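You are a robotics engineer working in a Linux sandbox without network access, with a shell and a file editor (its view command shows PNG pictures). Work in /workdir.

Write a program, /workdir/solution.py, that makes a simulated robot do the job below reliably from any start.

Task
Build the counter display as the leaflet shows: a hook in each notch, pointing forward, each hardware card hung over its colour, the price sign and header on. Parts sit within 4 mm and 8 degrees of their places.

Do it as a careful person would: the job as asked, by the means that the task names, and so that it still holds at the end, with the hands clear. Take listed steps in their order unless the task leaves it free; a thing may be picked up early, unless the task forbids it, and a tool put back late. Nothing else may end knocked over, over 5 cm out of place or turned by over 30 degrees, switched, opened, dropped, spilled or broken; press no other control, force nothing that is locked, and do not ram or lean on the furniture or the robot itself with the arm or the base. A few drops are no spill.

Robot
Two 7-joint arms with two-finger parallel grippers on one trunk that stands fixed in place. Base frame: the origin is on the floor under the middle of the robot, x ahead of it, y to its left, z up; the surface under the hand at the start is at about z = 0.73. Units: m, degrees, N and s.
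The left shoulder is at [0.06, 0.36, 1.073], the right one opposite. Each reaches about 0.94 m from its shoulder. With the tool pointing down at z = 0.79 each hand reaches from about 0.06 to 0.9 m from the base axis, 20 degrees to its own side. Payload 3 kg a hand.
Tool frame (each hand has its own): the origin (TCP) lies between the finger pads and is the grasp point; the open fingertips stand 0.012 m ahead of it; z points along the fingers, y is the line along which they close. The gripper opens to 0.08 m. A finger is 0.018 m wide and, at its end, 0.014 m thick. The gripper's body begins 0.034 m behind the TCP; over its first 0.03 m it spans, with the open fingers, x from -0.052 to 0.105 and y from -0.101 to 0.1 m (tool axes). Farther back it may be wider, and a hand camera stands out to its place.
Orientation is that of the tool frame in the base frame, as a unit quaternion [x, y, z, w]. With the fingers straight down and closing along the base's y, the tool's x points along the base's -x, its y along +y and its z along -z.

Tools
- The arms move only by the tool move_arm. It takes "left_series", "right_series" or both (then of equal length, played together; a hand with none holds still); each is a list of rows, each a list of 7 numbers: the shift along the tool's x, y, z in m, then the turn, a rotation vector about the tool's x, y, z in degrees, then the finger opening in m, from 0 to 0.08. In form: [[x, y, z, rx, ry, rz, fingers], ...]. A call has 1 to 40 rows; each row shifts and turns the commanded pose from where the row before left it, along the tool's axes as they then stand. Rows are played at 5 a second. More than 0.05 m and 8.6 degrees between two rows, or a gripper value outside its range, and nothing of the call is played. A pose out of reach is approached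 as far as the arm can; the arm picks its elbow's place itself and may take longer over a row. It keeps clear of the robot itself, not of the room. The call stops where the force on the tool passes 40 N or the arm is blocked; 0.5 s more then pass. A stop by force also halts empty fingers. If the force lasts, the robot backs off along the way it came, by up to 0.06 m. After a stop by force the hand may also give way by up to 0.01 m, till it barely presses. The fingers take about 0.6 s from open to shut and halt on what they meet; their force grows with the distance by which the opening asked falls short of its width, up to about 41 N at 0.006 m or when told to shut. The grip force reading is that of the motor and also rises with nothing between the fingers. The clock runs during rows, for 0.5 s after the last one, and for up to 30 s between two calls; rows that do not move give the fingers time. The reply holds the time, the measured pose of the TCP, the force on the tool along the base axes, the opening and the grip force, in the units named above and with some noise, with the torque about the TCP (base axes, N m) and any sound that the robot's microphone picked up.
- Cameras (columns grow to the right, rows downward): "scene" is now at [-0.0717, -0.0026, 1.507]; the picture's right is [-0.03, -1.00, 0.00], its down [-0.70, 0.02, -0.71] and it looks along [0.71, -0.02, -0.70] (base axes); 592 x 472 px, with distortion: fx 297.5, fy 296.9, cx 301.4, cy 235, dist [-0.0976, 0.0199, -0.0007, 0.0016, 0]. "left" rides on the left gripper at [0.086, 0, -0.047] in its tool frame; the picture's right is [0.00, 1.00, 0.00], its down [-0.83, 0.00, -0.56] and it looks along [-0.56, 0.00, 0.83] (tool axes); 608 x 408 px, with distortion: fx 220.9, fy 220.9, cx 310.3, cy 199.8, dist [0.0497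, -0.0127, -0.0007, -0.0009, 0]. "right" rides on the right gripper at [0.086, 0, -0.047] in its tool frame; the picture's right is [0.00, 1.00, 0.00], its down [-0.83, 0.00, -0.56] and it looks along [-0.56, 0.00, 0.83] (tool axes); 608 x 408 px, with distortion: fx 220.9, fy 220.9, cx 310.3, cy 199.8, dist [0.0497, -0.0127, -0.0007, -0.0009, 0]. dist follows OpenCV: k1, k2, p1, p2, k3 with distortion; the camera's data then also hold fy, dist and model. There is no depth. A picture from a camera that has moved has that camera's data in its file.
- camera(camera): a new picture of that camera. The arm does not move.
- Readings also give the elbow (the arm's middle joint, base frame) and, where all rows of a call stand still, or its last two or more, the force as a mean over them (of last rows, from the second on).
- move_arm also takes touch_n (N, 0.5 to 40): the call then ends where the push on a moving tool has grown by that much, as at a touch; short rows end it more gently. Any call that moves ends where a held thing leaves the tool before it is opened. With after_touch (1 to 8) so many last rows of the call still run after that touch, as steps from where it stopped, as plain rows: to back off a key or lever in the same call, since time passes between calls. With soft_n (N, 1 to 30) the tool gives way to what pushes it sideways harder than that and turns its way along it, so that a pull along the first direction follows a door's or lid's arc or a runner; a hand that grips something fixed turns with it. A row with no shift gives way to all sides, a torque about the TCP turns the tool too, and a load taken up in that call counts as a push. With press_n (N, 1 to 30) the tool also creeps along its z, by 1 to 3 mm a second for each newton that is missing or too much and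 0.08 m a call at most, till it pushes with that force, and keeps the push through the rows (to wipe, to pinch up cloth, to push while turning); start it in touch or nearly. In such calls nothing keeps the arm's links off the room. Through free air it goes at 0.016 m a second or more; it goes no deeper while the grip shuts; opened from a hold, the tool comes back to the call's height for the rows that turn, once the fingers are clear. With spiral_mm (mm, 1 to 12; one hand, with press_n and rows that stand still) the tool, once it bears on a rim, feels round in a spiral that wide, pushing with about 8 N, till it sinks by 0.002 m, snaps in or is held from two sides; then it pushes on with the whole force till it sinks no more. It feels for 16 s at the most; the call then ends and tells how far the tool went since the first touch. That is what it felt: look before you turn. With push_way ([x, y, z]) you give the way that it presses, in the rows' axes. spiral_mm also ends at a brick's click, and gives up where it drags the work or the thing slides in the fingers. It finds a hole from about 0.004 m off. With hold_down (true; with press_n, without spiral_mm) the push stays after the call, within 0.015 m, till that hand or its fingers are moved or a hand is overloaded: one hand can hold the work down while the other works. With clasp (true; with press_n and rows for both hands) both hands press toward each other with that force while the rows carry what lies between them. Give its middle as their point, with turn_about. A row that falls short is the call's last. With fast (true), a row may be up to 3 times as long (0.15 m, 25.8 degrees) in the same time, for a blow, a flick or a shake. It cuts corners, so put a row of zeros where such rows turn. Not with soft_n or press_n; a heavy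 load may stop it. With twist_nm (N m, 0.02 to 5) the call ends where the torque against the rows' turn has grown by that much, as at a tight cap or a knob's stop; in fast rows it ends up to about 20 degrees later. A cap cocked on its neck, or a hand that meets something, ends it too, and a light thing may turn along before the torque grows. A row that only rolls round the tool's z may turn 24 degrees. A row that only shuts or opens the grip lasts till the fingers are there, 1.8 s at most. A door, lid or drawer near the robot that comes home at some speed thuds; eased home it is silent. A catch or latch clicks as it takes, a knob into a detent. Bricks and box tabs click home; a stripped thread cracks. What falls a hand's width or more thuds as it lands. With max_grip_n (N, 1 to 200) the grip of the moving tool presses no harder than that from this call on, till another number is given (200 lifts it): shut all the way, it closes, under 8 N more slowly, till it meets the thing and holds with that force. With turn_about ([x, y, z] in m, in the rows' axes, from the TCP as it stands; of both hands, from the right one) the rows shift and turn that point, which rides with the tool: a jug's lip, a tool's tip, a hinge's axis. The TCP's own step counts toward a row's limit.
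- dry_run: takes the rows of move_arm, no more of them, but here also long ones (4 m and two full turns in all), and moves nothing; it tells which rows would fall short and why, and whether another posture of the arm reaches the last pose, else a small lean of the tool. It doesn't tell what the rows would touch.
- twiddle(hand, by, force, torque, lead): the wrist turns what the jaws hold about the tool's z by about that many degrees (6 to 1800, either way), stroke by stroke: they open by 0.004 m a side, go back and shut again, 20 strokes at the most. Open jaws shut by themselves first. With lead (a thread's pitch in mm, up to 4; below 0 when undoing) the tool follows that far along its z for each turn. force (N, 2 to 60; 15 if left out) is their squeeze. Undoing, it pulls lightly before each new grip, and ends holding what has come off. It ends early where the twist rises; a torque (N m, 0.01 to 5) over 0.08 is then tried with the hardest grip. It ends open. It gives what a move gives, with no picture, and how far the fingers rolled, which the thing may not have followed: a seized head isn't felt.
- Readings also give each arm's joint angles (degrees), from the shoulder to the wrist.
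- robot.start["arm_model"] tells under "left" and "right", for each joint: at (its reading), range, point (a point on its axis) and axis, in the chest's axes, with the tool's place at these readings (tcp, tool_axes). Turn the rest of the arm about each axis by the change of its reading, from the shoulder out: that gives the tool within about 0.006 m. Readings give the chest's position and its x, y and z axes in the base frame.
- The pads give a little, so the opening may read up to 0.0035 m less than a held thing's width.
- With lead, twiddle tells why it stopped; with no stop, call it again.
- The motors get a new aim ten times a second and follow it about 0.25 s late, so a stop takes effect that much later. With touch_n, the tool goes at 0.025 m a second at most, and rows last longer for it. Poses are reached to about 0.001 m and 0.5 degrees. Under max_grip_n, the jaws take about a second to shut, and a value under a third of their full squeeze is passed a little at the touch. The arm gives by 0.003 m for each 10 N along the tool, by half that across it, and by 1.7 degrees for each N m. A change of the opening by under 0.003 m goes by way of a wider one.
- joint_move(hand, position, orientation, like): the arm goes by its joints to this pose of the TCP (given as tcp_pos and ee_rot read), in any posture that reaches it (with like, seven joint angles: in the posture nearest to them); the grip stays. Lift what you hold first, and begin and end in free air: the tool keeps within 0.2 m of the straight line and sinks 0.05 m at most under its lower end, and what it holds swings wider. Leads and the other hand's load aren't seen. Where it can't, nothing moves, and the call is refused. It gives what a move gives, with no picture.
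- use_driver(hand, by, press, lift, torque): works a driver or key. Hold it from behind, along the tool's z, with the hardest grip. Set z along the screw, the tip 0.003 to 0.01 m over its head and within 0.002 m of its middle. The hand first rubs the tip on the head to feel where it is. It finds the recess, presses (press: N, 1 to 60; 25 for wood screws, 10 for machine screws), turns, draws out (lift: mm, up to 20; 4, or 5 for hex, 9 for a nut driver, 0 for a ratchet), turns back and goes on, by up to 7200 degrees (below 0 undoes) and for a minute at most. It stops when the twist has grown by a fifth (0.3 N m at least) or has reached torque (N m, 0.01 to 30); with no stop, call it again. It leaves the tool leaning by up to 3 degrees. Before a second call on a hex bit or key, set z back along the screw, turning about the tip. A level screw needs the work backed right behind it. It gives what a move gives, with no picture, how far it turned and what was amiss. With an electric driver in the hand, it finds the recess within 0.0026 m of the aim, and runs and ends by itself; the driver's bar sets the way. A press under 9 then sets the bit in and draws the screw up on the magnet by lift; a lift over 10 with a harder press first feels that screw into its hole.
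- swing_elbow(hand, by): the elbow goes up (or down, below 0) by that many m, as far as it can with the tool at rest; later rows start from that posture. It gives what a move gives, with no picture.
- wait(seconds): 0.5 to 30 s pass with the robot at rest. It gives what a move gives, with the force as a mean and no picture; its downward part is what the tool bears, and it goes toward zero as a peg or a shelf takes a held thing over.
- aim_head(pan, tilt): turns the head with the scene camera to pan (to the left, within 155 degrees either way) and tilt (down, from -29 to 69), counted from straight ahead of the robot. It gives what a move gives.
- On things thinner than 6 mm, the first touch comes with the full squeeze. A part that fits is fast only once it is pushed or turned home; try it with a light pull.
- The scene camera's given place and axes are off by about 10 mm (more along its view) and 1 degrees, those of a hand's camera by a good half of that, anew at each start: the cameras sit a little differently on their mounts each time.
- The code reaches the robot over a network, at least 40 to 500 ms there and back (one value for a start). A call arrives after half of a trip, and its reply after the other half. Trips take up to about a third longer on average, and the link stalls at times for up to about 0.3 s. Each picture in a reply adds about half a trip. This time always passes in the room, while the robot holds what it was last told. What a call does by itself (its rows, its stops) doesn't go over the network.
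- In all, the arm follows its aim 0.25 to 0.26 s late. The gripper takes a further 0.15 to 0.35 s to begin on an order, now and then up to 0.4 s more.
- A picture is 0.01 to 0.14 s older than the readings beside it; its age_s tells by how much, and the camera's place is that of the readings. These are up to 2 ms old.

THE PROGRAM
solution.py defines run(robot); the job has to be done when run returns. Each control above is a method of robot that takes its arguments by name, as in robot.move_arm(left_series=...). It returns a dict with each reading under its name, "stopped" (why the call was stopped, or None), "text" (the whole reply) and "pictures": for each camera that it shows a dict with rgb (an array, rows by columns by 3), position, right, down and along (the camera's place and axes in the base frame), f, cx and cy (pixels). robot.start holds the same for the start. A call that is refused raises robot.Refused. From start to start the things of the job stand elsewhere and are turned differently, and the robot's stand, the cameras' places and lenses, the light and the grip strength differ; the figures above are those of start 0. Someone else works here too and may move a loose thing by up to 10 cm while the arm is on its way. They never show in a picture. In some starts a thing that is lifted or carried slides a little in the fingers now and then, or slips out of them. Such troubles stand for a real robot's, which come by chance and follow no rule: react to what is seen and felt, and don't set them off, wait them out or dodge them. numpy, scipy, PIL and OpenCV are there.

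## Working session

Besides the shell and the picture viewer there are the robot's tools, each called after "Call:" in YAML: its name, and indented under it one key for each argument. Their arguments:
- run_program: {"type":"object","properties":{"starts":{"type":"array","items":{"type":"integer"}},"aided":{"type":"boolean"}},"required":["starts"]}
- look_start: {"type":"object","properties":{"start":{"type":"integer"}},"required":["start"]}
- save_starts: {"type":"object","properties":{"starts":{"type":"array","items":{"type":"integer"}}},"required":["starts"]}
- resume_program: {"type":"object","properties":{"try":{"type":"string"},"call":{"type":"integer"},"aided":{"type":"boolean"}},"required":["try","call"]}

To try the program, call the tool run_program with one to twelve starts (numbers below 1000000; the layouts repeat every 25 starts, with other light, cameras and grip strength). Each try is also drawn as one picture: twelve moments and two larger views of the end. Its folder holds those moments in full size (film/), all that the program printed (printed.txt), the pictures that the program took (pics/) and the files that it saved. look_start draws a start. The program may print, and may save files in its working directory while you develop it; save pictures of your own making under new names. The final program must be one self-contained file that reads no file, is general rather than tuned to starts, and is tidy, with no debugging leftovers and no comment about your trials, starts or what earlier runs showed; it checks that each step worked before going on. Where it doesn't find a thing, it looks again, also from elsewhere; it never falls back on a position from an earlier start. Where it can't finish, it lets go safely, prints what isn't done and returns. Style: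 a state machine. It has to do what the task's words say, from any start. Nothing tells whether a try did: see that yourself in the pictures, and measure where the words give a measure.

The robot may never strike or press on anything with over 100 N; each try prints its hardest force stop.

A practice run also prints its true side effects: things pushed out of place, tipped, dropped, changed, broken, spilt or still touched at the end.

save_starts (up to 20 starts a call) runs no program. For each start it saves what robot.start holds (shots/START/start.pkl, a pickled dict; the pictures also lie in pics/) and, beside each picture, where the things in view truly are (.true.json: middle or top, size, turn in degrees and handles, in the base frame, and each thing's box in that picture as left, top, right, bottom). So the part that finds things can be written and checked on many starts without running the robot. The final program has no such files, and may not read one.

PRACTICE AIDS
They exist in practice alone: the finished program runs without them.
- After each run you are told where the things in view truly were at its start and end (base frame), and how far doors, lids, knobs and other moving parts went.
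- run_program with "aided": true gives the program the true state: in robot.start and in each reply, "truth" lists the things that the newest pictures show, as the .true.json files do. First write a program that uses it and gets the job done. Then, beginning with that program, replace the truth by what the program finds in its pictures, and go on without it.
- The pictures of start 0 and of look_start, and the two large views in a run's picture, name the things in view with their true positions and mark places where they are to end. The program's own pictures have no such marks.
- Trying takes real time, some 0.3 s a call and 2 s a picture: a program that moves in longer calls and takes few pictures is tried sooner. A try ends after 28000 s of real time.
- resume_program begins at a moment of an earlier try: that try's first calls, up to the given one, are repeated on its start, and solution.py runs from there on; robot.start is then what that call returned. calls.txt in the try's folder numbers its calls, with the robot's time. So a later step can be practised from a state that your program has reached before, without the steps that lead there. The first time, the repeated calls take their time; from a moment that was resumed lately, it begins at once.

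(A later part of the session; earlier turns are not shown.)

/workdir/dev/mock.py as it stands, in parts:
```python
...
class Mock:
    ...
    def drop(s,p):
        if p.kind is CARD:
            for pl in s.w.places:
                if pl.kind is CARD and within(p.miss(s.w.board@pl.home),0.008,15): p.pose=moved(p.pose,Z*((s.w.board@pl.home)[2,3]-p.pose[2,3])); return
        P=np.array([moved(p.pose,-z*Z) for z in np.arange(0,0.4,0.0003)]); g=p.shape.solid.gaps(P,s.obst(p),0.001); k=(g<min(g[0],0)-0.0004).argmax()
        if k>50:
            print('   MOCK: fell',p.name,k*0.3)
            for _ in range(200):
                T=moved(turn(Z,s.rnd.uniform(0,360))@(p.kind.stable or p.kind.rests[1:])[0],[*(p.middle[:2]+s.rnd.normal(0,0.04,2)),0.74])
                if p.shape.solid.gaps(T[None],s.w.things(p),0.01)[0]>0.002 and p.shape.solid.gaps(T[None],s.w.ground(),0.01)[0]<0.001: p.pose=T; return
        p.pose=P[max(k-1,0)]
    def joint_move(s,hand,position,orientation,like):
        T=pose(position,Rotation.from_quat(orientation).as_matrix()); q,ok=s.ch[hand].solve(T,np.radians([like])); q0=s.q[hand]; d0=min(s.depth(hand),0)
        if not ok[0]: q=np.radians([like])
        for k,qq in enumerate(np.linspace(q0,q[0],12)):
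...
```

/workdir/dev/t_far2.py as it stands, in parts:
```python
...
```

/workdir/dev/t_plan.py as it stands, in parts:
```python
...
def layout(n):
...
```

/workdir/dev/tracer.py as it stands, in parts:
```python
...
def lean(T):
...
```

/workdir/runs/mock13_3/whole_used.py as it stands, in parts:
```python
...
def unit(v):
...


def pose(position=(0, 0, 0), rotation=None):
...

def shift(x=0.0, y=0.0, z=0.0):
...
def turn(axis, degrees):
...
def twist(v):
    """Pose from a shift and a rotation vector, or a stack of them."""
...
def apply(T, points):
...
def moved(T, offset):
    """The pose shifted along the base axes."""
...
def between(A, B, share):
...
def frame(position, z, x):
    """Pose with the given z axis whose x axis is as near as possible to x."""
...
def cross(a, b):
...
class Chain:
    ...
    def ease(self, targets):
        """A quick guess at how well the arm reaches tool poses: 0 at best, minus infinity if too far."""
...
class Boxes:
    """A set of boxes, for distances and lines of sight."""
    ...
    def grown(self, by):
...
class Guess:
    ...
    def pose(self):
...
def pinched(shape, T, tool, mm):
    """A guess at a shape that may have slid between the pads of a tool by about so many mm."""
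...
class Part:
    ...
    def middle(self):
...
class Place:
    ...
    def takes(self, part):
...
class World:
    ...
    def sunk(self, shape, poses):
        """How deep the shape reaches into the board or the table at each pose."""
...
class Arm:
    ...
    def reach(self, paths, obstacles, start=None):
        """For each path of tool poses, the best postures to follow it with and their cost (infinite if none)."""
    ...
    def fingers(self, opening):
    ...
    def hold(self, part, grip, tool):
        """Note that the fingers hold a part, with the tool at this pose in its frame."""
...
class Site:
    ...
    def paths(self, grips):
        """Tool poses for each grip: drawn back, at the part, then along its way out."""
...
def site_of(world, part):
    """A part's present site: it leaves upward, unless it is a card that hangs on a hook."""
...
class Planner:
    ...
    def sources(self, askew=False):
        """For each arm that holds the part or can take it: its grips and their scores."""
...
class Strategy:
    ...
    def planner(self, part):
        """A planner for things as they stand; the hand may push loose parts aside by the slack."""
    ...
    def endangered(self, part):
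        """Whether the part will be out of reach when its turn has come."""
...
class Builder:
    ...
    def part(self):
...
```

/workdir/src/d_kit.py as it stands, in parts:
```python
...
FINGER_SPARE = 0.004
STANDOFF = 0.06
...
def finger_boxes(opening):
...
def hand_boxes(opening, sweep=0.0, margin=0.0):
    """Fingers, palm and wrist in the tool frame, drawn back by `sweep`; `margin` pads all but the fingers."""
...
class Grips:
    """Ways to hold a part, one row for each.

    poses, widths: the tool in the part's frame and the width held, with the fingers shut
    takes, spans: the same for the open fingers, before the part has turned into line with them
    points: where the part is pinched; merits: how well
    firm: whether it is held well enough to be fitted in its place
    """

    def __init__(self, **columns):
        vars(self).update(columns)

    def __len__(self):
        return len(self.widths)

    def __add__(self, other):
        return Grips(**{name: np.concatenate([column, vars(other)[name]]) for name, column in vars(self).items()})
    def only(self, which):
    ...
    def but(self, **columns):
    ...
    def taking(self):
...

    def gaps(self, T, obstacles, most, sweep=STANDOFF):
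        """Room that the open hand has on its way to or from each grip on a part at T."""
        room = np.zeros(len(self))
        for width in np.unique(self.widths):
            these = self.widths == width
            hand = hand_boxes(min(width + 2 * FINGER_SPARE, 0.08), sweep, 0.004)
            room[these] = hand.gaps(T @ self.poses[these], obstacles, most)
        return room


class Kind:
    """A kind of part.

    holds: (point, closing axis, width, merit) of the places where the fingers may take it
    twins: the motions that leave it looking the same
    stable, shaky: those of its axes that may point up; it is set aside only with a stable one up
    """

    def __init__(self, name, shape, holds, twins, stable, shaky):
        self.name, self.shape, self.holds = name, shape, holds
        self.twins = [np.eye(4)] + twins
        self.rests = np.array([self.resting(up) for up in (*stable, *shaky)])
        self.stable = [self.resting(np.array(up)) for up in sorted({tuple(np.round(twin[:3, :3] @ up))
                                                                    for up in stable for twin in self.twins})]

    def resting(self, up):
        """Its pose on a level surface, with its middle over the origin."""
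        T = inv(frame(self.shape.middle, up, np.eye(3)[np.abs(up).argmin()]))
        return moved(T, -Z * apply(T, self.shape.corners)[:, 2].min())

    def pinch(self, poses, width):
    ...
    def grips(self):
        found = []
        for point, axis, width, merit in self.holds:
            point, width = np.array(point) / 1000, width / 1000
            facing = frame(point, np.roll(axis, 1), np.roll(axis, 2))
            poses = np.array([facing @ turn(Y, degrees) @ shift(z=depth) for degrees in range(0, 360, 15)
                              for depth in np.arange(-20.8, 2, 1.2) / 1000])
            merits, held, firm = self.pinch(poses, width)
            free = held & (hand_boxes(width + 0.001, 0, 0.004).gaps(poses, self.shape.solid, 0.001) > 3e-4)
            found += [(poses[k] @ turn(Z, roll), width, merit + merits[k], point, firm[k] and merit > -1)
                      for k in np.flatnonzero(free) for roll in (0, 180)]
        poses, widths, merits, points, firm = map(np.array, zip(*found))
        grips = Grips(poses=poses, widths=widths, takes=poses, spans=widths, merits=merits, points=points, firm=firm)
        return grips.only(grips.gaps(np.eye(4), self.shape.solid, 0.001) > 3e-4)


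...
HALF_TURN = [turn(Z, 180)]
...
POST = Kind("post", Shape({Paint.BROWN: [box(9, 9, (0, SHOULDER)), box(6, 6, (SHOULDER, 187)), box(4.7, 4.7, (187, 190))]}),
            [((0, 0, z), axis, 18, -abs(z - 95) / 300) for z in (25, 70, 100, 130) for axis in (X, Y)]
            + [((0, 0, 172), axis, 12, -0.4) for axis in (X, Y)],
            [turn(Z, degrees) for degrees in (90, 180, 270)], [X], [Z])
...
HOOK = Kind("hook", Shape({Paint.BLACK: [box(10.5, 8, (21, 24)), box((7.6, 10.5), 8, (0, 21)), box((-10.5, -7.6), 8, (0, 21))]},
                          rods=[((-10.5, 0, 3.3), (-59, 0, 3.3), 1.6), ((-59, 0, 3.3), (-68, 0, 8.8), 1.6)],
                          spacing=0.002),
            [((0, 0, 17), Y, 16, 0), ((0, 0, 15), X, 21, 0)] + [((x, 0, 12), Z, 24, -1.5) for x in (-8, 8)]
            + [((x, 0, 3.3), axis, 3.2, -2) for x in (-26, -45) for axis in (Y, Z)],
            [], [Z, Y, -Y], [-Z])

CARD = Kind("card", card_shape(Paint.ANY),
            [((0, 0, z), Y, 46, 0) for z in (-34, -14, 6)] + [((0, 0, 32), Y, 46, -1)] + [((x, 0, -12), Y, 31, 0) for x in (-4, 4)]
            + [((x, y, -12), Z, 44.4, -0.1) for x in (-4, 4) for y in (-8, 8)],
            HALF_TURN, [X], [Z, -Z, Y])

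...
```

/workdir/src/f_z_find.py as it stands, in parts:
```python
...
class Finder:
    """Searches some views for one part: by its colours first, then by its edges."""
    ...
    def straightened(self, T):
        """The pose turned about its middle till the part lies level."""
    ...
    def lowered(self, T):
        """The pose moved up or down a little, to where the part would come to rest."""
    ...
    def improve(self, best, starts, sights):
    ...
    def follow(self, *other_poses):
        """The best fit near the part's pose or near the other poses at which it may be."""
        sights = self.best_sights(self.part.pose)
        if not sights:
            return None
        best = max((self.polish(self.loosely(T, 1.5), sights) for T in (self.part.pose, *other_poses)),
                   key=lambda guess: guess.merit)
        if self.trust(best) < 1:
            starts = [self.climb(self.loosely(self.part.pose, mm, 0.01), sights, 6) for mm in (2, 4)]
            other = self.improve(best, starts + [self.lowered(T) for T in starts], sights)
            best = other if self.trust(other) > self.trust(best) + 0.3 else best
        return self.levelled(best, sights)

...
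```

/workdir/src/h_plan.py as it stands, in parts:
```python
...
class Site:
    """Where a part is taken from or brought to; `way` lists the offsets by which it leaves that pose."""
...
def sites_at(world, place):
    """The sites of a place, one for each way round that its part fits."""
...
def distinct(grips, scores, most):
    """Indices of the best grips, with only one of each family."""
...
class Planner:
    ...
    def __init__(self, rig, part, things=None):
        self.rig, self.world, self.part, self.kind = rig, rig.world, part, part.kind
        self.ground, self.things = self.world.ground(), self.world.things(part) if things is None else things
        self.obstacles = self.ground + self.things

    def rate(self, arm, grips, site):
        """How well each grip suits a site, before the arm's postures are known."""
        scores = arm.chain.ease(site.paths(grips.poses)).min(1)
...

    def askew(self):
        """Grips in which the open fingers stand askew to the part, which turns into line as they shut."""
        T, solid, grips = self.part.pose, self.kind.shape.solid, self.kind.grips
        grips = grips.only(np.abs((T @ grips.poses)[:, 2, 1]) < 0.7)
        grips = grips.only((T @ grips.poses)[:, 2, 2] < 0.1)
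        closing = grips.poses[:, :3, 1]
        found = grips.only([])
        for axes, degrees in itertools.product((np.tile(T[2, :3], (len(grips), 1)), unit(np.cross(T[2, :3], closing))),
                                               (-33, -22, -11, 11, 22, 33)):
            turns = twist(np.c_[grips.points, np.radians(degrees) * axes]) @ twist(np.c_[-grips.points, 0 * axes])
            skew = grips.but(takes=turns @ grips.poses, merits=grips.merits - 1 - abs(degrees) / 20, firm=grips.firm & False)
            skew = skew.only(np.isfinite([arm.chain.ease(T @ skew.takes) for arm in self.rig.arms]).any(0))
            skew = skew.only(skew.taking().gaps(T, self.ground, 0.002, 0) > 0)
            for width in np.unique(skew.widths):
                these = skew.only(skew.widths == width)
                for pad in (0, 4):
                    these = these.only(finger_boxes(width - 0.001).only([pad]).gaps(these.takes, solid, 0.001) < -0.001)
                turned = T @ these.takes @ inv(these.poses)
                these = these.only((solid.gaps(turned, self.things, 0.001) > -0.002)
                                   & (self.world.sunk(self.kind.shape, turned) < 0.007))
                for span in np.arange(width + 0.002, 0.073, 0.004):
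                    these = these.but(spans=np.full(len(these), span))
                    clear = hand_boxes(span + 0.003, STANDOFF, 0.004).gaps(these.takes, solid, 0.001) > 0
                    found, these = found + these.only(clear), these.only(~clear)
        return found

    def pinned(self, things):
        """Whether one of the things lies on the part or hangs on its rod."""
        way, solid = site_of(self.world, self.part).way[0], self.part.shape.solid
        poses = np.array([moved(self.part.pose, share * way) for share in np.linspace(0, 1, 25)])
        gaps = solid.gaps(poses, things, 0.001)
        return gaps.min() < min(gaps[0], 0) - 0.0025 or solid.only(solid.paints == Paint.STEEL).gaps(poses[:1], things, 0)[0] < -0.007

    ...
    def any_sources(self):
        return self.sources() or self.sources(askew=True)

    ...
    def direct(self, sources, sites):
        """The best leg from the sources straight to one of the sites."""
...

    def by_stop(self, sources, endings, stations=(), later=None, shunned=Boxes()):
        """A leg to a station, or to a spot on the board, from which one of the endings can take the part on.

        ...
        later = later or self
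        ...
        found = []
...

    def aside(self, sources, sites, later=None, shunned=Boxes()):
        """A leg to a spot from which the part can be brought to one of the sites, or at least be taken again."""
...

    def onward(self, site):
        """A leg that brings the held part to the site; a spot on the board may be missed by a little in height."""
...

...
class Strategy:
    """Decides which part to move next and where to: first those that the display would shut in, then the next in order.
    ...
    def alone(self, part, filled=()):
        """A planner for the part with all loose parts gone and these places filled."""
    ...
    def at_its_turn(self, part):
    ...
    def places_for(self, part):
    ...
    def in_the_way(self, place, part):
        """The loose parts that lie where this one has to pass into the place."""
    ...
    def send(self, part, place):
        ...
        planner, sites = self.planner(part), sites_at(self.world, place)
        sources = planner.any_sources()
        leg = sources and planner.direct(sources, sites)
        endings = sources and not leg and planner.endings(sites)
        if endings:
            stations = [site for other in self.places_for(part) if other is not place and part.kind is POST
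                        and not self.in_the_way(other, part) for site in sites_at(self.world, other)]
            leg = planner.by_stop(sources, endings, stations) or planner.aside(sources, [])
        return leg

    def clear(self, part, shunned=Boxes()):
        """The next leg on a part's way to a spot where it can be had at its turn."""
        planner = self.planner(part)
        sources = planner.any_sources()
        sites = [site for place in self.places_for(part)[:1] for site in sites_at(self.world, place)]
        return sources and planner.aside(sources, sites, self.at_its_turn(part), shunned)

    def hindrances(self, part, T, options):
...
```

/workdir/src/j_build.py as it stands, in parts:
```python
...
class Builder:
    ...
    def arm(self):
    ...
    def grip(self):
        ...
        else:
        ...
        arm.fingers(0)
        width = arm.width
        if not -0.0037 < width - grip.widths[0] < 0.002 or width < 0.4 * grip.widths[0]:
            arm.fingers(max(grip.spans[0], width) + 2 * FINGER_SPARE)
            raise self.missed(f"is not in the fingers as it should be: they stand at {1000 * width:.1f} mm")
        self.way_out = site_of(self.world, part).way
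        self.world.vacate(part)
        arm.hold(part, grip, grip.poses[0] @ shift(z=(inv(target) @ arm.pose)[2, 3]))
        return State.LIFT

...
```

```bash
cd /workdir/dev && python t_far2.py; python t_plan.py 2 16 18
```

```text
18 hook [ 0.725 -0.13   0.74 ] origin [183.247 314.017  -2.   ] R [[-0.99, -0.1, 0.0], [0.0, -0.0, 1.0], [-0.1, 0.99, 0.0]] leaflet [ 0.215  0.03  -0.004]
   left ground 220 least stretch 0.707 n<.717 10 w 0.024 tilt 30 az 6 cam_z +0.50
   left +fixed 192 least stretch 0.728 n<.717 0 w 0.024 tilt 15 az 6 cam_z -0.26
   left +leaflet 86 least stretch 0.728 n<.717 0 w 0.024 tilt 15 az 6 cam_z -0.26
   right ground 220 least stretch 0.859 n<.717 0 w 0.024 tilt 30 az 6 cam_z +0.50
   right +fixed 192 least stretch 0.873 n<.717 0 w 0.0032 tilt 30 az 6 cam_z +0.50
   right +leaflet 86 least stretch 0.873 n<.717 0 w 0.0032 tilt 30 az 6 cam_z +0.50
4 hook [ 0.725 -0.03   0.74 ] origin [189.765 305.133  -9.75 ] R [[-0.65, -0.76, 0.0], [0.76, -0.65, 0.0], [0.0, 0.0, 1.0]] leaflet [ 0.213 -0.015 -0.006]
   left ground 239 least stretch 0.689 n<.717 9 w 0.021 tilt 45 az -41 cam_z +0.71
   left +fixed 219 least stretch 0.729 n<.717 0 w 0.016 tilt 30 az 49 cam_z +0.50
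   left +leaflet 191 least stretch 0.729 n<.717 0 w 0.016 tilt 30 az 49 cam_z +0.50
   right ground 239 least stretch 0.874 n<.717 0 w 0.016 tilt 45 az 49 cam_z +0.71
   right +fixed 219 least stretch 0.894 n<.717 0 w 0.016 tilt 30 az 49 cam_z +0.50
   right +leaflet 191 least stretch 0.894 n<.717 0 w 0.016 tilt 30 az 49 cam_z +0.50
23 crossbar [ 0.725 -0.08   0.74 ] origin [160.79  -13.031   0.306] R [[1.0, -0.01, 0.0], [0.01, 1.0, -0.0], [-0.0, 0.0, 1.0]] leaflet [ 0.244  0.072 -0.004]
   left ground 916 least stretch 0.770 n<.717 0 w 0.024 tilt 45 az -90 cam_z +0.71
   left +fixed 705 least stretch 0.770 n<.717 0 w 0.024 tilt 45 az -90 cam_z +0.71
   left +leaflet 367 least stretch 0.770 n<.717 0 w 0.024 tilt 45 az -90 cam_z +0.71
   right ground 916 least stretch 0.745 n<.717 0 w 0.024 tilt 15 az 89 cam_z +0.26
   right +fixed 705 least stretch 0.745 n<.717 0 w 0.024 tilt 15 az 89 cam_z +0.26
   right +leaflet 367 least stretch 0.745 n<.717 0 w 0.024 tilt 15 az 89 cam_z +0.26
16 red card [ 0.726 -0.081  0.74 ] origin [ 173.054 -117.81     6.972] R [[0.26, -0.0, 0.96], [-0.42, 0.9, 0.12], [-0.87, -0.44, 0.23]] leaflet [ 0.239  0.031 -0.003]
   left ground 333 least stretch 0.864 n<.717 0 w 0.0444 tilt 40 az -80 cam_z +0.60
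   left +fixed 229 least stretch 0.864 n<.717 0 w 0.0444 tilt 40 az -80 cam_z +0.60
   left +leaflet 35 least stretch 0.905 n<.717 0 w 0.046 tilt 18 az 48 cam_z -0.28
   right ground 333 least stretch 0.642 n<.717 55 w 0.046 tilt 47 az 32 cam_z +0.72
   right +fixed 229 least stretch 0.698 n<.717 6 w 0.046 tilt 18 az 48 cam_z -0.28
   right +leaflet 35 least stretch 0.698 n<.717 6 w 0.046 tilt 18 az 48 cam_z -0.28
2 19s 15 legs; red card(121,-19)>(-45,225); hook(-106,404)>(-135,275); hook(27,293)>(-135,275); NONE hook over red
16 44s 17 legs; green card(159,-177)>(45,-225); hook(-118,349)>(-120,275); hook(78,274)>(-90,250); header(-126,0)>(-135,-200); NONE red card; yellow card(129,-399)>(-75,175)
18 29s 17 legs; hook(-23,346)>(-75,275); hook(95,403)>(-60,250); hook(-198,254)~>(-150,200); NONE hook over red; yellow card(176,-401)>(-105,-200); blue card(-197,-114)>(-105,-200)
```

```bash
cd /workdir && python - <<'E'
def sub(f,a,b,n=1):
    s=open(f).read(); assert s.count(a)>=1,(f,a); open(f,'w').write(s.replace(a,b) if n==0 else s.replace(a,b,n))
s=open('src/h_plan.py').read()
a=s.index('    def askew(self):'); b=s.index('    def pinned(self, things):')
s=s[:a]+'''    def askew(self):
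        """Grips at a finer choice of leans, with the open fingers askew to the part, which may turn into line as they shut."""
        T, solid, grips = self.part.pose, self.kind.shape.solid, self.kind.grips
        grips = grips.only((np.abs((T @ grips.poses)[:, 2, 1]) < 0.7) & ((T @ grips.poses)[:, 2, 2] < 0.1))
        found = grips.only([])
        for pitch, upright, degrees in itertools.product((0, -5, 5), (True, False), (0, -11, 11, -22, 22, -33, 33, -42, 42)):
            if not degrees and not (pitch and upright):
                continue
            poses = grips.turned(grips.poses[:, :3, 1], pitch) @ grips.poses
            axes = T[2, :3] if upright else unit(np.cross(T[2, :3], poses[:, :3, 1]))
            skew = grips.but(poses=poses, takes=grips.turned(axes, degrees) @ poses,
                             merits=grips.merits - 1 - abs(degrees) / 20, firm=grips.firm & False)
            skew = skew.only(np.isfinite([arm.chain.ease(T @ skew.takes) for arm in self.rig.arms]).any(0))
            skew = skew.only(skew.taking().gaps(T, self.obstacles, 0.002, 0) > 0)
            for width in np.unique(skew.widths):
                these = skew.only(skew.widths == width)
                for pad in (0, 4):
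                    these = these.only(finger_boxes(width - 0.001).grown(-0.0015).only([pad]).gaps(these.takes, solid, 0.001) < 0.0012)
                turned = T @ these.takes @ inv(these.poses)
                these = these.only((solid.gaps(turned, self.things, 0.001) > -0.002)
                                   & (self.world.sunk(self.kind.shape, turned) < 0.007))
                for span in np.arange(width + 0.002, 0.073, 0.004):
                    these = these.but(spans=np.full(len(these), span))
                    clear = hand_boxes(span + 0.003, STANDOFF, 0.004).gaps(these.takes, solid, 0.001) > 0
                    found, these = found + these.only(clear), these.only(~clear)
        return found

'''+s[b:]
s=s.replace("finger_boxes(width - 0.001).grown(-0.0015).only([pad]).gaps(these.takes, solid, 0.001) < 0.0012","finger_boxes(width - 0.005).only([pad]).gaps(these.takes, solid, 0.001) < -0.002")
open('src/h_plan.py','w').write(s)
sub('src/d_kit.py','''    def gaps(self, T, obstacles, most, sweep=STANDOFF):
''','''    def turned(self, axes, degrees):
        """The turns about these axes through the points at which the part is pinched."""
        about = np.radians(degrees) * np.broadcast_to(axes, self.points.shape)
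        return twist(np.c_[self.points, about]) @ twist(np.c_[-self.points, 0 * about])

    def gaps(self, T, obstacles, most, sweep=STANDOFF):
''')
E
cat dev/common.py | head -20; cd dev; cat > t_far3.py <<'E'
from t_plan import *
for n,name,loc in [(18,'hook',(211,329)),(2,'hook',(159,376)),(16,'red card',(173,-118)),(4,'hook',(209,327)),(23,'crossbar',(161,-13)),(7,'hook',(216,324))]:
    w,rig=layout(n); B=w.board
    p=min((p for p in w.parts if p.name==name),key=lambda p:np.linalg.norm(apply(inv(B),p.middle)[:2]*1000-loc))
    S=Strategy(rig)
    for tag,P in (('alone',S.alone(p)),):
        t=time.time(); src=P.any_sources(); t=time.time()-t
        print(n,name,tag,'%.1fs'%t,'pinned' if P.pinned(P.things) else '')
        for a,g,sc in src:
            for k in distinct(g,sc,3): print('    ',a.side,len(g),'w %.0f span %.0f skew %.0f'%(g.widths[k]*1000,g.spans[k]*1000,gap(g.poses[k],g.takes[k])[1]),lean(p.pose@g.takes[k]),'sc %.1f'%sc[k])
        if src:
            t=time.time(); l=P.aside(src,[]); print('    aside',l and (inv(B)@l.destination.pose)[:3,3],'%.1fs'%(time.time()-t))
E
python t_far3.py
```

```text
import sys,glob,pickle,re,json,time
def load_src(*names):
    g={}
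    for f in sorted(glob.glob('/workdir/src/*.py')):
        if not names or f.split('/')[-1][0] in names:
            exec(compile(open(f).read(),f,'exec'),g)
    return g
18 hook alone 0.9s 
2 hook alone 0.0s 
     left 94 w 3 span 3 skew 0 tilt 31 az 25 cam_z +0.51 sc -0.2
     left 94 w 3 span 3 skew 0 tilt 31 az 25 cam_z -0.51 sc -0.3
     left 94 w 3 span 3 skew 0 tilt 16 az 26 cam_z -0.27 sc -0.5
    aside [-0.061  0.     0.   ] 1.5s
16 red card alone 0.3s 
     right 6 w 46 span 46 skew 0 tilt 18 az 48 cam_z -0.28 sc -0.8
    aside None 0.2s
4 hook alone 0.5s 
     left 120 w 16 span 18 skew 11 tilt 35 az 38 cam_z +0.57 sc -1.2
     left 120 w 16 span 22 skew 22 tilt 35 az 27 cam_z +0.57 sc -1.2
     left 120 w 16 span 22 skew 22 tilt 30 az 27 cam_z +0.50 sc -1.4
    aside [-0.119  0.     0.   ] 0.9s
23 crossbar alone 0.9s 
     right 10 w 24 span 26 skew 11 tilt 32 az 71 cam_z +0.49 sc -2.5
     right 10 w 24 span 26 skew 22 tilt 37 az 56 cam_z +0.46 sc -2.8
     right 10 w 24 span 26 skew 11 tilt 37 az 74 cam_z +0.56 sc -3.1
    aside [-0.15  0.    0.  ] 1.3s
7 hook alone 0.0s 
     left 4 w 16 span 16 skew 0 tilt 45 az -50 cam_z +0.71 sc -0.5
    aside [-0.06   0.204  0.   ] 0.8s
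```

```bash
cd /workdir/dev && cat > t_far4.py <<'E'
from t_plan import *
def get(n,name,loc):
    w,rig=layout(n); B=w.board
    return w,rig,B,min((p for p in w.parts if p.name==name),key=lambda p:np.linalg.norm(apply(inv(B),p.middle)[:2]*1000-loc))
w,rig,B,p=get(2,'hook',(159,376)); S=Strategy(rig); print('L2',(inv(B)@p.pose).round(3))
P=S.planner(p); src=P.any_sources(); print([(a.side,len(g)) for a,g,s in src],P.pinned(P.things),S.endangered(p))
for a,g,sc in src:
    print([(int(g.widths[k]*1000),lean(p.pose@g.takes[k]),(g.poses[k,:3,3]*1000).round().tolist()) for k in distinct(g,sc,8)])
    print('ground at rest',[(g.gaps(B@r,P.ground,0.005).max()) for r in p.kind.stable])
print(P.aside(src,[]))
w,rig,B,p=get(16,'red card',(173,-118)); S=Strategy(rig); print('L16',(inv(B)@p.pose).round(3))
P=S.alone(p)
for src in (P.sources(),P.sources(True)):
  for a,g,sc in src:
    print(len(g),[(int(g.widths[k]*1000),lean(p.pose@g.takes[k]),(g.poses[k,:3,3]*1000).round().tolist()) for k in distinct(g,sc,4)])
    print('ground at rest',[(g.gaps(B@r,P.ground,0.005).max()) for r in p.kind.stable])
  print(src and P.aside(src,[]))
E
python t_far4.py
```

```text
L2 [[ 0.795 -0.411  0.447  0.176]
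 [ 0.363  0.912  0.192  0.385]
 [-0.486  0.01   0.874 -0.004]
 [ 0.     0.     0.     1.   ]]
[('left', 86)] False False
[(16, 'tilt 26 az -28 cam_z -0.25', [-11.0, 0.0, 28.0]), (16, 'tilt 26 az -28 cam_z +0.25', [-11.0, 0.0, 28.0]), (16, 'tilt 24 az -38 cam_z -0.18', [-10.0, 0.0, 28.0]), (16, 'tilt 24 az -38 cam_z +0.18', [-10.0, 0.0, 28.0]), (3, 'tilt 33 az -73 cam_z +0.06', [-47.0, 0.0, 7.0]), (3, 'tilt 22 az -77 cam_z +0.07', [-47.0, 0.0, 7.0]), (3, 'tilt 22 az -77 cam_z -0.07', [-47.0, 0.0, 7.0]), (3, 'tilt 33 az -73 cam_z -0.06', [-47.0, 0.0, 7.0])]
ground at rest [np.float64(-0.09899999999999964), np.float64(0.005), np.float64(-0.09899999999999956)]
<Leg object at 0x7f81cd474c20>
L16 [[ 0.263 -0.424 -0.866  0.173]
 [-0.005  0.898 -0.441 -0.118]
 [ 0.965  0.12   0.234  0.007]
 [ 0.     0.     0.     1.   ]]
6 [(46, 'tilt 18 az 48 cam_z -0.28', [8.0, 0.0, 36.0])]
ground at rest [np.float64(-0.08027385868018176), np.float64(-0.006273858680181744)]
None
62 [(46, 'tilt 22 az 42 cam_z -0.36', [8.0, 0.0, 38.0]), (46, 'tilt 18 az 37 cam_z -0.28', [6.0, 0.0, 35.0]), (46, 'tilt 18 az 26 cam_z -0.28', [7.0, 0.0, 36.0]), (46, 'tilt 17 az 12 cam_z -0.28', [8.0, 0.0, 36.0])]
ground at rest [np.float64(-0.05927774614990611), np.float64(0.005)]
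<Leg object at 0x7f81cd4876d0>
```

```bash
cd /workdir && python - <<'E'
def sub(f,a,b,n=1):
    s=open(f).read(); assert s.count(a)>=1,(f,a); open(f,'w').write(s.replace(a,b) if n==0 else s.replace(a,b,n))
sub('src/d_kit.py','''    stable, shaky: those of its axes that may point up; it is set aside only with a stable one up
    """

    def __init__(self, name, shape, holds, twins, stable, shaky):''','''    stable, shaky: those of its axes that may point up; it is set aside only with a stable one up
    rockers: the axes about which it may be set down a little tipped, as it rocks back by itself
    """

    def __init__(self, name, shape, holds, twins, stable, shaky, rockers=()):''')
sub('src/d_kit.py','''        self.stable = [self.resting(np.array(up)) for up in sorted({tuple(np.round(twin[:3, :3] @ up))
                                                                    for up in stable for twin in self.twins})]

    def resting(self, up):
        """Its pose on a level surface, with its middle over the origin."""
        T = inv(frame(self.shape.middle, up, np.eye(3)[np.abs(up).argmin()]))
        return moved(T, -Z * apply(T, self.shape.corners)[:, 2].min())
''','''        ups = sorted({tuple(np.round(twin[:3, :3] @ up)) for up in stable for twin in self.twins})
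        self.stable = [self.resting(np.array(up)) for up in ups]
        self.tipped = [(self.resting(np.array(up)), self.resting(np.array(up), turn(axis, degrees)))
                       for up in ups for axis in rockers for degrees in (-18, 18)]

    def resting(self, up, tip=np.eye(4)):
        """Its pose on a level surface, with its middle over the origin."""
        T = inv(pose(self.shape.middle) @ tip @ frame(0, up, np.eye(3)[np.abs(up).argmin()]))
        return moved(T, -Z * apply(T, self.shape.corners)[:, 2].min())
''')
sub('src/d_kit.py','''            [], [Z, Y, -Y], [-Z])''','''            [], [Z, Y, -Y], [-Z], [X])''')
sub('src/d_kit.py','''            HALF_TURN, [X], [Z, -Z, Y])''','''            HALF_TURN, [X], [Z, -Z, Y], [Y, Z])''')
s=open('src/h_plan.py').read()
a=s.index('    def by_stop(self'); b=s.index('    def onward(self, site):')
s=s[:a]+'''    def by_stop(self, sources, endings, layings, stations, later, shunned):
        """A leg to a station, or to a spot on the board, from which one of the endings can take the part on.

        layings: pairs of a way to rest and the way in which the part is set down for it
        later: a planner for things as they will stand by then"""
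        spots = [(poses, poses @ inv(rest) @ laid, merits)
                 for rest, laid in layings for poses, merits in [later.spots(self.things + shunned, rest)]]
        promise = np.concatenate([self.promise(sources, laid) + self.promise(endings, poses) for poses, laid, _ in spots])
        poses, laid, merits = map(np.concatenate, zip(*spots))
        order = np.argsort(-(merits + promise))[:np.isfinite(promise).sum()]
        order = order[np.unique(np.geomspace(1, len(order), 200).astype(int)) - 1] if len(order) else order
        stops = [(site, site, 1) for site in stations] + [(Site(laid[k], [0.04 * Z]), Site(poses[k]), merits[k]) for k in order]
        found = []
        for end, start, merit in stops:
            suits = all(any(np.isfinite(planner.rate(arm, grips, site)).any() for arm, grips, _ in options)
                        for planner, options, site in ((later, endings, start), (self, sources, end)))
            first = suits and self.direct(sources, [end])
            second = first and later.direct(endings, [start])
            if second:
                first.score += second.score + merit
                found.append(first)
            if len(found) >= 8:
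                break
        return max(found, key=lambda leg: leg.score, default=None)

    def aside(self, endings, stations=(), later=None, shunned=Boxes()):
        """A leg to a stop from which one of the endings can take the part on, or else any firm grip."""
        firm = self.kind.grips.only(self.kind.grips.firm)
        for takers, askew, layings in itertools.product((endings, [(arm, firm, firm.merits) for arm in self.rig.arms]), (False, True),
                                                        ([(rest, rest) for rest in self.kind.stable], self.kind.tipped)):
            if takers and layings and self.sources(askew):
                leg = self.by_stop(self.sources(askew), takers, layings, stations, later or self, shunned)
                if leg:
                    return leg
        return None

'''+s[b:]
open('src/h_plan.py','w').write(s)
sub('src/h_plan.py','''        self.obstacles = self.ground + self.things

''','''        self.obstacles = self.ground + self.things
        self.sources = functools.cache(self.sources)

''')
sub('src/h_plan.py','''        return self.sources() or self.sources(askew=True)''','''        return self.sources(False) or self.sources(True)''')
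sub('src/h_plan.py','''        sources = planner.any_sources()
        leg = sources and planner.direct(sources, sites)
        endings = sources and not leg and planner.endings(sites)
        if endings:
            stations = [site for other in self.places_for(part) if other is not place and part.kind is POST
                        and not self.in_the_way(other, part) for site in sites_at(self.world, other)]
            leg = planner.by_stop(sources, endings, stations) or planner.aside(sources, [])
        return leg
''','''        leg = planner.direct(planner.any_sources(), sites)
        endings = not leg and planner.any_sources() and planner.endings(sites)
        if endings:
            leg = planner.aside(endings, [site for other in self.places_for(part) if other is not place and part.kind is POST
                                          and not self.in_the_way(other, part) for site in sites_at(self.world, other)])
        return leg
''')
sub('src/h_plan.py','''        planner = self.planner(part)
        sources = planner.any_sources()
        sites = [site for place in self.places_for(part)[:1] for site in sites_at(self.world, place)]
        return sources and planner.aside(sources, sites, self.at_its_turn(part), shunned)
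''','''        planner, later = self.planner(part), self.at_its_turn(part)
        sites = [site for place in self.places_for(part)[:1] for site in sites_at(self.world, place)]
        return planner.any_sources() and planner.aside(later.endings(sites), (), later, shunned)
''')
# grip: accept a part that stays askew
sub('src/j_build.py','''        width = arm.width
        if not -0.0037 < width - grip.widths[0] < 0.002 or width < 0.4 * grip.widths[0]:
            arm.fingers(max(grip.spans[0], width) + 2 * FINGER_SPARE)
''','''        width, straight, askew = arm.width, grip.widths[0], grip.spans[0]
        if not max(straight - 0.0037, 0.4 * straight) < width < askew + 0.002:
            arm.fingers(max(askew, width) + 2 * FINGER_SPARE)
''')
sub('src/j_build.py','''        arm.hold(part, grip, grip.poses[0] @ shift(z=(inv(target) @ arm.pose)[2, 3]))
''','''        tool = between(grip.poses[0], grip.takes[0], np.clip((width - straight) / (askew - straight + 1e-6), 0, 1))
        arm.hold(part, grip.but(widths=np.maximum(grip.widths, width)), tool @ shift(z=(inv(target) @ arm.pose)[2, 3]))
''')
sub('src/f_z_find.py','''            other = self.improve(best, starts + [self.lowered(T) for T in starts], sights)
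''','''            starts += [self.lowered(T) for T in (*starts, self.straightened(self.part.pose))]
            other = self.improve(best, starts, sights)
''')
sub('dev/mock.py','''        p.pose=P[max(k-1,0)]
''','''        p.pose=P[max(k-1,0)]
        if p.middle[2]<0.77 and p.kind in(HOOK,CARD):
            F=Finder(s.w,p,[]); p.pose=F.lowered(F.straightened(p.pose))
''')
E
cd dev; python t_plan.py 2 16 13 | cut -c1-250; cat > t_far5.py <<'E'
from t_plan import *
n=18; w,rig=layout(n); B=w.board; p=min((p for p in w.parts if p.name=='hook'),key=lambda p:np.linalg.norm(apply(inv(B),p.middle)[:2]*1000-(211,329)))
S=Strategy(rig); P=S.alone(p); a=rig.arms[0]; r=np.random.default_rng(0); N=400000
az=r.uniform(-70,50,N); tilt=r.uniform(10,55,N); roll=r.uniform(-45,45,N)+180*r.integers(0,2,N)
R=(Rotation.from_euler('z',az[:,None],degrees=True)*Rotation.from_euler('y',(180-tilt)[:,None],degrees=True)*Rotation.from_euler('z',roll[:,None],degrees=True)).as_matrix()
T=np.tile(np.eye(4),(N,1,1)); T[:,:3,:3]=R; c=apply(p.pose,(0,0,0.012)); T[:,:3,3]=c+r.uniform((-0.02,-0.012,0.002),(0.004,0.012,0.024),(N,3))
k=np.flatnonzero(np.isfinite(a.chain.ease(T))); print(len(k))
for margin in (0.004,0.002,0):
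    m=k
    m=m[np.concatenate([hand_boxes(0.04,0,margin).gaps(T[x],P.obstacles,0.002) for x in np.array_split(m,50)])>0.0007]
    L=inv(p.pose)@T[m]; bite=-Boxes([pose((0,0,0.003))],[(0.009,0.018,0.009)]).gaps(L,p.shape.opaque,0.01)
    o=np.argsort(-bite)[:4]; print(margin,len(m),[(round(bite[i]*1000,1),lean(T[m[i]]),int(roll[m[i]])) for i in o])
E
python t_far5.py
```

```text
2 26s 17 legs; red card(121,-19)>(-45,225); hook(-106,404)>(-135,275); hook(27,293)>(-135,275); hook(158,377)~~>(-105,325)
16 26s 18 legs; red card(173,-118)~>(30,-225); green card(159,-177)>(-75,-225); hook(-118,349)>(-120,275); hook(78,274)>(-90,250); yellow card(129,-399)>(-75,250)
13 17s 18 legs; hook(-8,211)>(-135,250); hook(109,371)>(-150,250); hook(-67,467)~>(-60,400); yellow card(195,-290)~>(-105,-400); green card(-130,-211)>(-120,275)
221370
0.004 3673 [(np.float64(9.3), 'tilt 31 az -59 cam_z +0.47', 157), (np.float64(9.2), 'tilt 32 az -53 cam_z +0.50', 161), (np.float64(9.1), 'tilt 29 az -53 cam_z +0.47', 163), (np.float64(8.9), 'tilt 37 az -44 cam_z +0.59', 169)]
0.002 5112 [(np.float64(9.8), 'tilt 39 az -59 cam_z +0.60', 162), (np.float64(9.6), 'tilt 25 az -40 cam_z +0.37', 152), (np.float64(9.5), 'tilt 41 az -51 cam_z +0.62', 161), (np.float64(9.5), 'tilt 35 az -46 cam_z +0.55', 160)]
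0 6742 [(np.float64(11.5), 'tilt 26 az -4 cam_z +0.43', 175), (np.float64(10.6), 'tilt 35 az -46 cam_z +0.54', 160), (np.float64(9.9), 'tilt 27 az -52 cam_z +0.43', 158), (np.float64(9.8), 'tilt 39 az -59 cam_z +0.60', 162)]
```

```bash
cd /workdir/dev && cat >> t_far5.py <<'E'
    for name,sel in (('up',(np.abs(az[m]-6)<25)&(np.abs(roll[m]-180)<10)),('down',(np.abs(az[m]-6)<25)&(np.abs(roll[m])<10)),('az-30',(np.abs(az[m]+30)<10)&(np.abs(roll[m]-180)<10))):
        o=np.flatnonzero(sel); o=o[np.argsort(-bite[o])][:3]
        print('   ',name,sel.sum(),[(round(float(bite[i])*1000,1),lean(T[m[i]]),int(roll[m[i]]),(apply(inv(B),T[m[i],:3,3])*1000).round().tolist()) for i in o])
E
python t_far5.py; ls ../runs/011_start10/img | sed -n 1,400p | tr '\n' ' ' | cut -c1-600; ls ../runs/011_start10 | grep -v pk
```

```text
221370
0.004 3673 [(np.float64(9.3), 'tilt 31 az -59 cam_z +0.47', 157), (np.float64(9.2), 'tilt 32 az -53 cam_z +0.50', 161), (np.float64(9.1), 'tilt 29 az -53 cam_z +0.47', 163), (np.float64(8.9), 'tilt 37 az -44 cam_z +0.59', 169)]
    up 407 [(5.4, 'tilt 21 az -18 cam_z +0.36', 176, [174.0, 327.0, 15.0]), (4.2, 'tilt 23 az 26 cam_z +0.38', 182, [168.0, 335.0, 16.0]), (3.9, 'tilt 22 az -18 cam_z +0.37', 173, [174.0, 325.0, 17.0])]
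    down 203 [(4.0, 'tilt 25 az -18 cam_z -0.42', 1, [178.0, 333.0, 17.0]), (3.8, 'tilt 20 az -15 cam_z -0.34', -9, [174.0, 335.0, 16.0]), (2.6, 'tilt 21 az -9 cam_z -0.35', -4, [172.0, 321.0, 18.0])]
    az-30 378 [(5.6, 'tilt 38 az -37 cam_z +0.61', 171, [184.0, 328.0, 16.0]), (5.6, 'tilt 39 az -38 cam_z +0.62', 173, [184.0, 327.0, 16.0]), (5.5, 'tilt 36 az -35 cam_z +0.58', 176, [179.0, 337.0, 16.0])]
0.002 5112 [(np.float64(9.8), 'tilt 39 az -59 cam_z +0.60', 162), (np.float64(9.6), 'tilt 25 az -40 cam_z +0.37', 152), (np.float64(9.5), 'tilt 41 az -51 cam_z +0.62', 161), (np.float64(9.5), 'tilt 35 az -46 cam_z +0.55', 160)]
    up 594 [(6.3, 'tilt 23 az -9 cam_z +0.38', 172, [177.0, 338.0, 14.0]), (6.2, 'tilt 24 az -4 cam_z +0.40', 180, [180.0, 337.0, 14.0]), (5.7, 'tilt 23 az -17 cam_z +0.38', 174, [178.0, 323.0, 15.0])]
    down 303 [(4.0, 'tilt 25 az -18 cam_z -0.42', 1, [178.0, 333.0, 17.0]), (3.8, 'tilt 20 az -15 cam_z -0.34', -9, [174.0, 335.0, 16.0]), (3.1, 'tilt 21 az -6 cam_z -0.36', 1, [172.0, 324.0, 17.0])]
    az-30 532 [(6.2, 'tilt 24 az -29 cam_z +0.41', 170, [179.0, 334.0, 15.0]), (6.0, 'tilt 41 az -34 cam_z +0.66', 173, [182.0, 334.0, 15.0]), (5.7, 'tilt 32 az -38 cam_z +0.52', 170, [168.0, 331.0, 15.0])]
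0 6742 [(np.float64(11.5), 'tilt 26 az -4 cam_z +0.43', 175), (np.float64(10.6), 'tilt 35 az -46 cam_z +0.54', 160), (np.float64(9.9), 'tilt 27 az -52 cam_z +0.43', 158), (np.float64(9.8), 'tilt 39 az -59 cam_z +0.60', 162)]
    up 835 [(11.5, 'tilt 26 az -4 cam_z +0.43', 175, [185.0, 338.0, 9.0]), (9.4, 'tilt 28 az 5 cam_z +0.47', 182, [185.0, 331.0, 11.0]), (9.4, 'tilt 23 az -5 cam_z +0.39', 172, [180.0, 333.0, 11.0])]
    down 403 [(4.4, 'tilt 22 az -13 cam_z -0.37', -7, [178.0, 334.0, 16.0]), (4.4, 'tilt 22 az -9 cam_z -0.37', -5, [174.0, 327.0, 16.0]), (4.3, 'tilt 22 az -12 cam_z -0.38', 0, [176.0, 337.0, 16.0])]
    az-30 698 [(7.6, 'tilt 44 az -40 cam_z +0.69', 172, [185.0, 323.0, 14.0]), (7.3, 'tilt 36 az -36 cam_z +0.58', 171, [176.0, 329.0, 15.0]), (6.7, 'tilt 36 az -38 cam_z +0.58', 170, [173.0, 331.0, 15.0])]
0004_scene.png 0006_left.png 0008_left.png 0011_left.png 0014_left.png 0016_left.png 0018_left.png 0021_left.png 0024_right.png 0026_right.png 0029_right.png 0032_right.png 0034_right.png 0036_right.png 0039_right.png 0043_left.png 0045_left.png 0047_left.png 0051_right.png 0053_right.png 0055_right.png 0059_right.png 0061_right.png 0069_right.png 0072_right.png 0077_right.png 0082_left.png 0084_left.png 0092_left.png 0094_left.png 0096_left.png 0101_left.png 0111_left.png 0121_left.png 0131_left.png 0141_left.png 0144_left.png 0149_left.png 0152_left.png 0155_left.png 0159_left.png 0163_left.
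calls.txt
film
film.png
img
moves.txt
pics
printed.txt
solution.py
whole_used.py
```

```bash
cd /workdir && python - <<'E'
def sub(f,a,b,n=1):
    s=open(f).read(); assert s.count(a)>=1,(f,a); open(f,'w').write(s.replace(a,b) if n==0 else s.replace(a,b,n))
sub('src/d_kit.py','''        for width in np.unique(self.widths):
            these = self.widths == width
            hand = hand_boxes(min(width + 2 * FINGER_SPARE, 0.08), sweep, 0.004)
''','''        for width, margin in set(zip(self.widths, self.margins)):
            these = (self.widths == width) & (self.margins == margin)
            hand = hand_boxes(min(width + 2 * FINGER_SPARE, 0.08), sweep, margin)
''')
sub('src/d_kit.py','''    firm: whether it is held well enough to be fitted in its place
''','''    firm: whether it is held well enough to be fitted in its place
    margins: the room that is asked for round the body of the hand
''')
sub('src/d_kit.py','''merits=merits, points=points, firm=firm)
''','''merits=merits, points=points, firm=firm,
                      margins=np.full(len(poses), 0.004))
''')
sub('src/h_plan.py','''            if not degrees and not (pitch and upright):
''','''            if not degrees and not upright:
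''')
sub('src/h_plan.py','''            skew = grips.but(poses=poses, takes=grips.turned(axes, degrees) @ poses,
''','''            skew = grips.but(poses=poses, takes=grips.turned(axes, degrees) @ poses, margins=grips.margins * 0.4,
''')
E
cd dev; python t_far3.py
```

```text
18 hook alone 0.9s 
2 hook alone 0.0s 
     left 94 w 3 span 3 skew 0 tilt 31 az 25 cam_z +0.51 sc -0.2
     left 94 w 3 span 3 skew 0 tilt 31 az 25 cam_z -0.51 sc -0.3
     left 94 w 3 span 3 skew 0 tilt 16 az 26 cam_z -0.27 sc -0.5
    aside [-0.061  0.     0.   ] 0.4s
16 red card alone 0.3s 
     right 6 w 46 span 46 skew 0 tilt 18 az 48 cam_z -0.28 sc -0.8
    aside [-0.09   0.     0.017] 2.9s
4 hook alone 0.5s 
     left 236 w 21 span 23 skew 0 tilt 45 az -41 cam_z +0.71 sc -1.0
     left 236 w 21 span 23 skew 0 tilt 40 az -41 cam_z +0.64 sc -1.1
     left 236 w 16 span 22 skew 22 tilt 35 az 27 cam_z +0.57 sc -1.1
    aside [-0.119  0.     0.   ] 0.6s
23 crossbar alone 1.0s 
     right 25 w 24 span 26 skew 11 tilt 32 az 71 cam_z +0.49 sc -2.2
     right 25 w 24 span 26 skew 11 tilt 32 az 71 cam_z -0.49 sc -2.6
     right 25 w 24 span 26 skew 22 tilt 33 az 51 cam_z +0.39 sc -2.6
    aside [-0.15  0.    0.  ] 0.4s
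7 hook alone 0.0s 
     left 4 w 16 span 16 skew 0 tilt 45 az -50 cam_z +0.71 sc -0.5
    aside [-0.06   0.204  0.   ] 0.2s
```

```bash
cd /workdir/dev && cat > t_far6.py <<'E'
from t_plan import *
n=18; w,rig=layout(n); B=w.board; p=min((p for p in w.parts if p.name=='hook'),key=lambda p:np.linalg.norm(apply(inv(B),p.middle)[:2]*1000-(211,329)))
S=Strategy(rig); P=S.alone(p); a=rig.arms[0]; g=P.askew(); print(len(g)); site=site_of(w,p)
for k in range(min(len(g),12)):
    one=g.only([k]).taking(); T=p.pose@one.poses[0]
    print('w%.0f span %.0f'%(g.widths[k]*1000,g.spans[k]*1000),lean(T),apply(inv(B),T[:3,3])*1000,'ease',a.chain.ease(site.paths(one.poses))[0],'ground',one.gaps(p.pose,P.ground,0.005)*1000,'things',one.gaps(p.pose,P.things,0.005)*1000,a.reach(site.paths(one.poses),P.obstacles)[1])
G=p.kind.grips; m=(G.widths==0.024); print(np.unique(G.points[m],axis=0))
for pitch in (-5,):
    poses=G.turned(G.poses[:,:3,1],pitch)@G.poses
    for pt in (poses,G.turned(G.poses[:,:3,1],-pitch)@G.poses):
      H=G.but(poses=pt,takes=pt,margins=G.margins*0.4); T=p.pose@pt
      sel=np.flatnonzero(m&(np.abs(T[:,2,0]-0.42)<0.02)&(T[:,0,2]>0)&(T[:,2,2]<0))
      for k in sel: print(lean(T[k]),(apply(inv(B),T[k,:3,3])*1000).round(),a.chain.ease(T[k]).round(2),(H.only([k]).gaps(p.pose,P.obstacles,0.005)*1000).round(1),finger_boxes(0.019).only([0]).gaps(pt[k:k+1],p.shape.solid,0.001)*1000,finger_boxes(0.019).only([4]).gaps(pt[k:k+1],p.shape.solid,0.001)*1000)
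E
python t_far6.py | cut -c1-220 | head -50
```

```text
6
w24 span 26 tilt 20 az 6 cam_z -0.34 [167.778 324.457  15.29 ] ease [-0.257 -0.548 -0.459] ground [0.466] things [3.852] [0.923]
w24 span 34 tilt 25 az -16 cam_z +0.42 [181.986 329.071  15.764] ease [-0.194 -0.549 -0.45 ] ground [0.631] things [1.466] [1.218]
w24 span 34 tilt 25 az -16 cam_z +0.42 [182.474 328.931  14.676] ease [-0.2   -0.557 -0.457] ground [-0.279] things [0.378] [1.286]
w21 span 27 tilt 25 az -42 cam_z +0.42 [175.523 334.477  15.764] ease [-0.262 -0.569 -0.475] ground [0.631] things [5.] [inf]
w24 span 26 tilt 20 az 6 cam_z +0.34 [167.778 324.457  15.29 ] ease [-0.257 -0.548 -0.459] ground [0.466] things [5.] [1.007]
w21 span 27 tilt 25 az -42 cam_z -0.42 [175.523 334.477  15.764] ease [-0.262 -0.569 -0.475] ground [0.631] things [5.] [1.168]
[[-0.008  0.     0.012]
 [ 0.008  0.     0.012]]
tilt 25 az 6 cam_z +0.42 [181. 326.  17.] -0.57 [2.6] [-2.5] [0.88]
tilt 25 az 6 cam_z +0.42 [182. 326.  16.] -inf [1.5] [-2.5] [-0.32]
tilt 25 az 6 cam_z +0.42 [182. 326.  15.] -inf [0.4] [-2.5] [-1.52]
tilt 25 az 6 cam_z +0.42 [183. 326.  14.] -inf [-0.7] [-2.5] [-2.5]
tilt 25 az 6 cam_z +0.42 [183. 326.  13.] -inf [-0.8] [-2.5] [-2.5]
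tilt 25 az 6 cam_z +0.42 [184. 326.  11.] -inf [-0.8] [-2.5] [-2.5]
tilt 25 az 6 cam_z +0.42 [184. 326.  10.] -inf [-0.8] [-2.5] [-2.5]
tilt 25 az 6 cam_z +0.42 [185. 326.   9.] -inf [-0.8] [-2.5] [-2.5]
tilt 25 az 6 cam_z +0.42 [185. 326.   8.] -inf [-0.8] [-2.5] [-2.5]
tilt 25 az 6 cam_z +0.42 [186. 326.   7.] -inf [-0.8] [-2.5] [-2.5]
tilt 25 az 6 cam_z +0.42 [186. 326.   6.] -inf [-0.8] [-2.5] [-2.5]
tilt 25 az 6 cam_z +0.42 [187. 326.   5.] -inf [-0.8] [-2.5] [-2.5]
tilt 25 az 6 cam_z +0.42 [187. 327.   4.] -inf [-1.3] [-2.5] [-2.5]
tilt 25 az 6 cam_z +0.42 [188. 327.   3.] -inf [-2.4] [-2.5] [-2.5]
tilt 25 az 6 cam_z +0.42 [188. 327.   2.] -inf [-3.5] [-2.5] [-2.5]
tilt 25 az 6 cam_z +0.42 [189. 327.   1.] -inf [-4.6] [-2.5] [-2.5]
tilt 25 az 6 cam_z +0.42 [189. 327.  -1.] -inf [-5.7] [-2.5] [-2.5]
tilt 25 az 6 cam_z +0.42 [190. 327.  -2.] -inf [-6.8] [-2.5] [-2.5]
tilt 25 az 6 cam_z +0.42 [190. 327.  -3.] -inf [-7.9] [-2.5] [-2.5]
tilt 25 az 6 cam_z +0.42 [167. 324.  14.] -0.44 [-1.5] [-2.5] [-2.5]
tilt 25 az 6 cam_z +0.42 [167. 324.  13.] -0.45 [-2.6] [-2.5] [-2.5]
tilt 25 az 6 cam_z +0.42 [168. 324.  11.] -0.46 [-3.7] [-2.5] [-2.5]
tilt 25 az 6 cam_z +0.42 [168. 325.  10.] -0.47 [-4.8] [-2.5] [-2.5]
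tilt 25 az 6 cam_z +0.42 [169. 325.   9.] -0.47 [-5.9] [-2.5] [-2.5]
tilt 25 az 6 cam_z +0.42 [169. 325.   8.] -0.48 [-7.] [-2.5] [-2.5]
tilt 25 az 6 cam_z +0.42 [170. 325.   7.] -0.49 [-8.1] [-2.5] [-2.5]
tilt 25 az 6 cam_z +0.42 [170. 325.   6.] -0.49 [-9.] [-2.5] [-2.5]
tilt 25 az 6 cam_z +0.42 [171. 325.   5.] -0.5 [-9.4] [-2.5] [-2.5]
tilt 25 az 6 cam_z +0.42 [171. 325.   4.] -0.51 [-10.5] [-2.5] [-2.5]
tilt 25 az 6 cam_z +0.42 [172. 325.   3.] -0.52 [-11.6] [-2.5] [-2.5]
tilt 25 az 6 cam_z +0.42 [172. 325.   2.] -0.52 [-12.6] [-2.5] [-2.5]
tilt 25 az 6 cam_z +0.42 [173. 325.   1.] -0.53 [-12.6] [-2.5] [-2.5]
tilt 25 az 6 cam_z +0.42 [173. 325.  -1.] -0.54 [-13.6] [-2.5] [-2.5]
tilt 25 az 6 cam_z +0.42 [174. 325.  -2.] -0.55 [-14.8] [-2.5] [-2.5]
tilt 25 az 6 cam_z +0.42 [174. 325.  -3.] -0.55 [-15.3] [-2.5] [-2.5]
```

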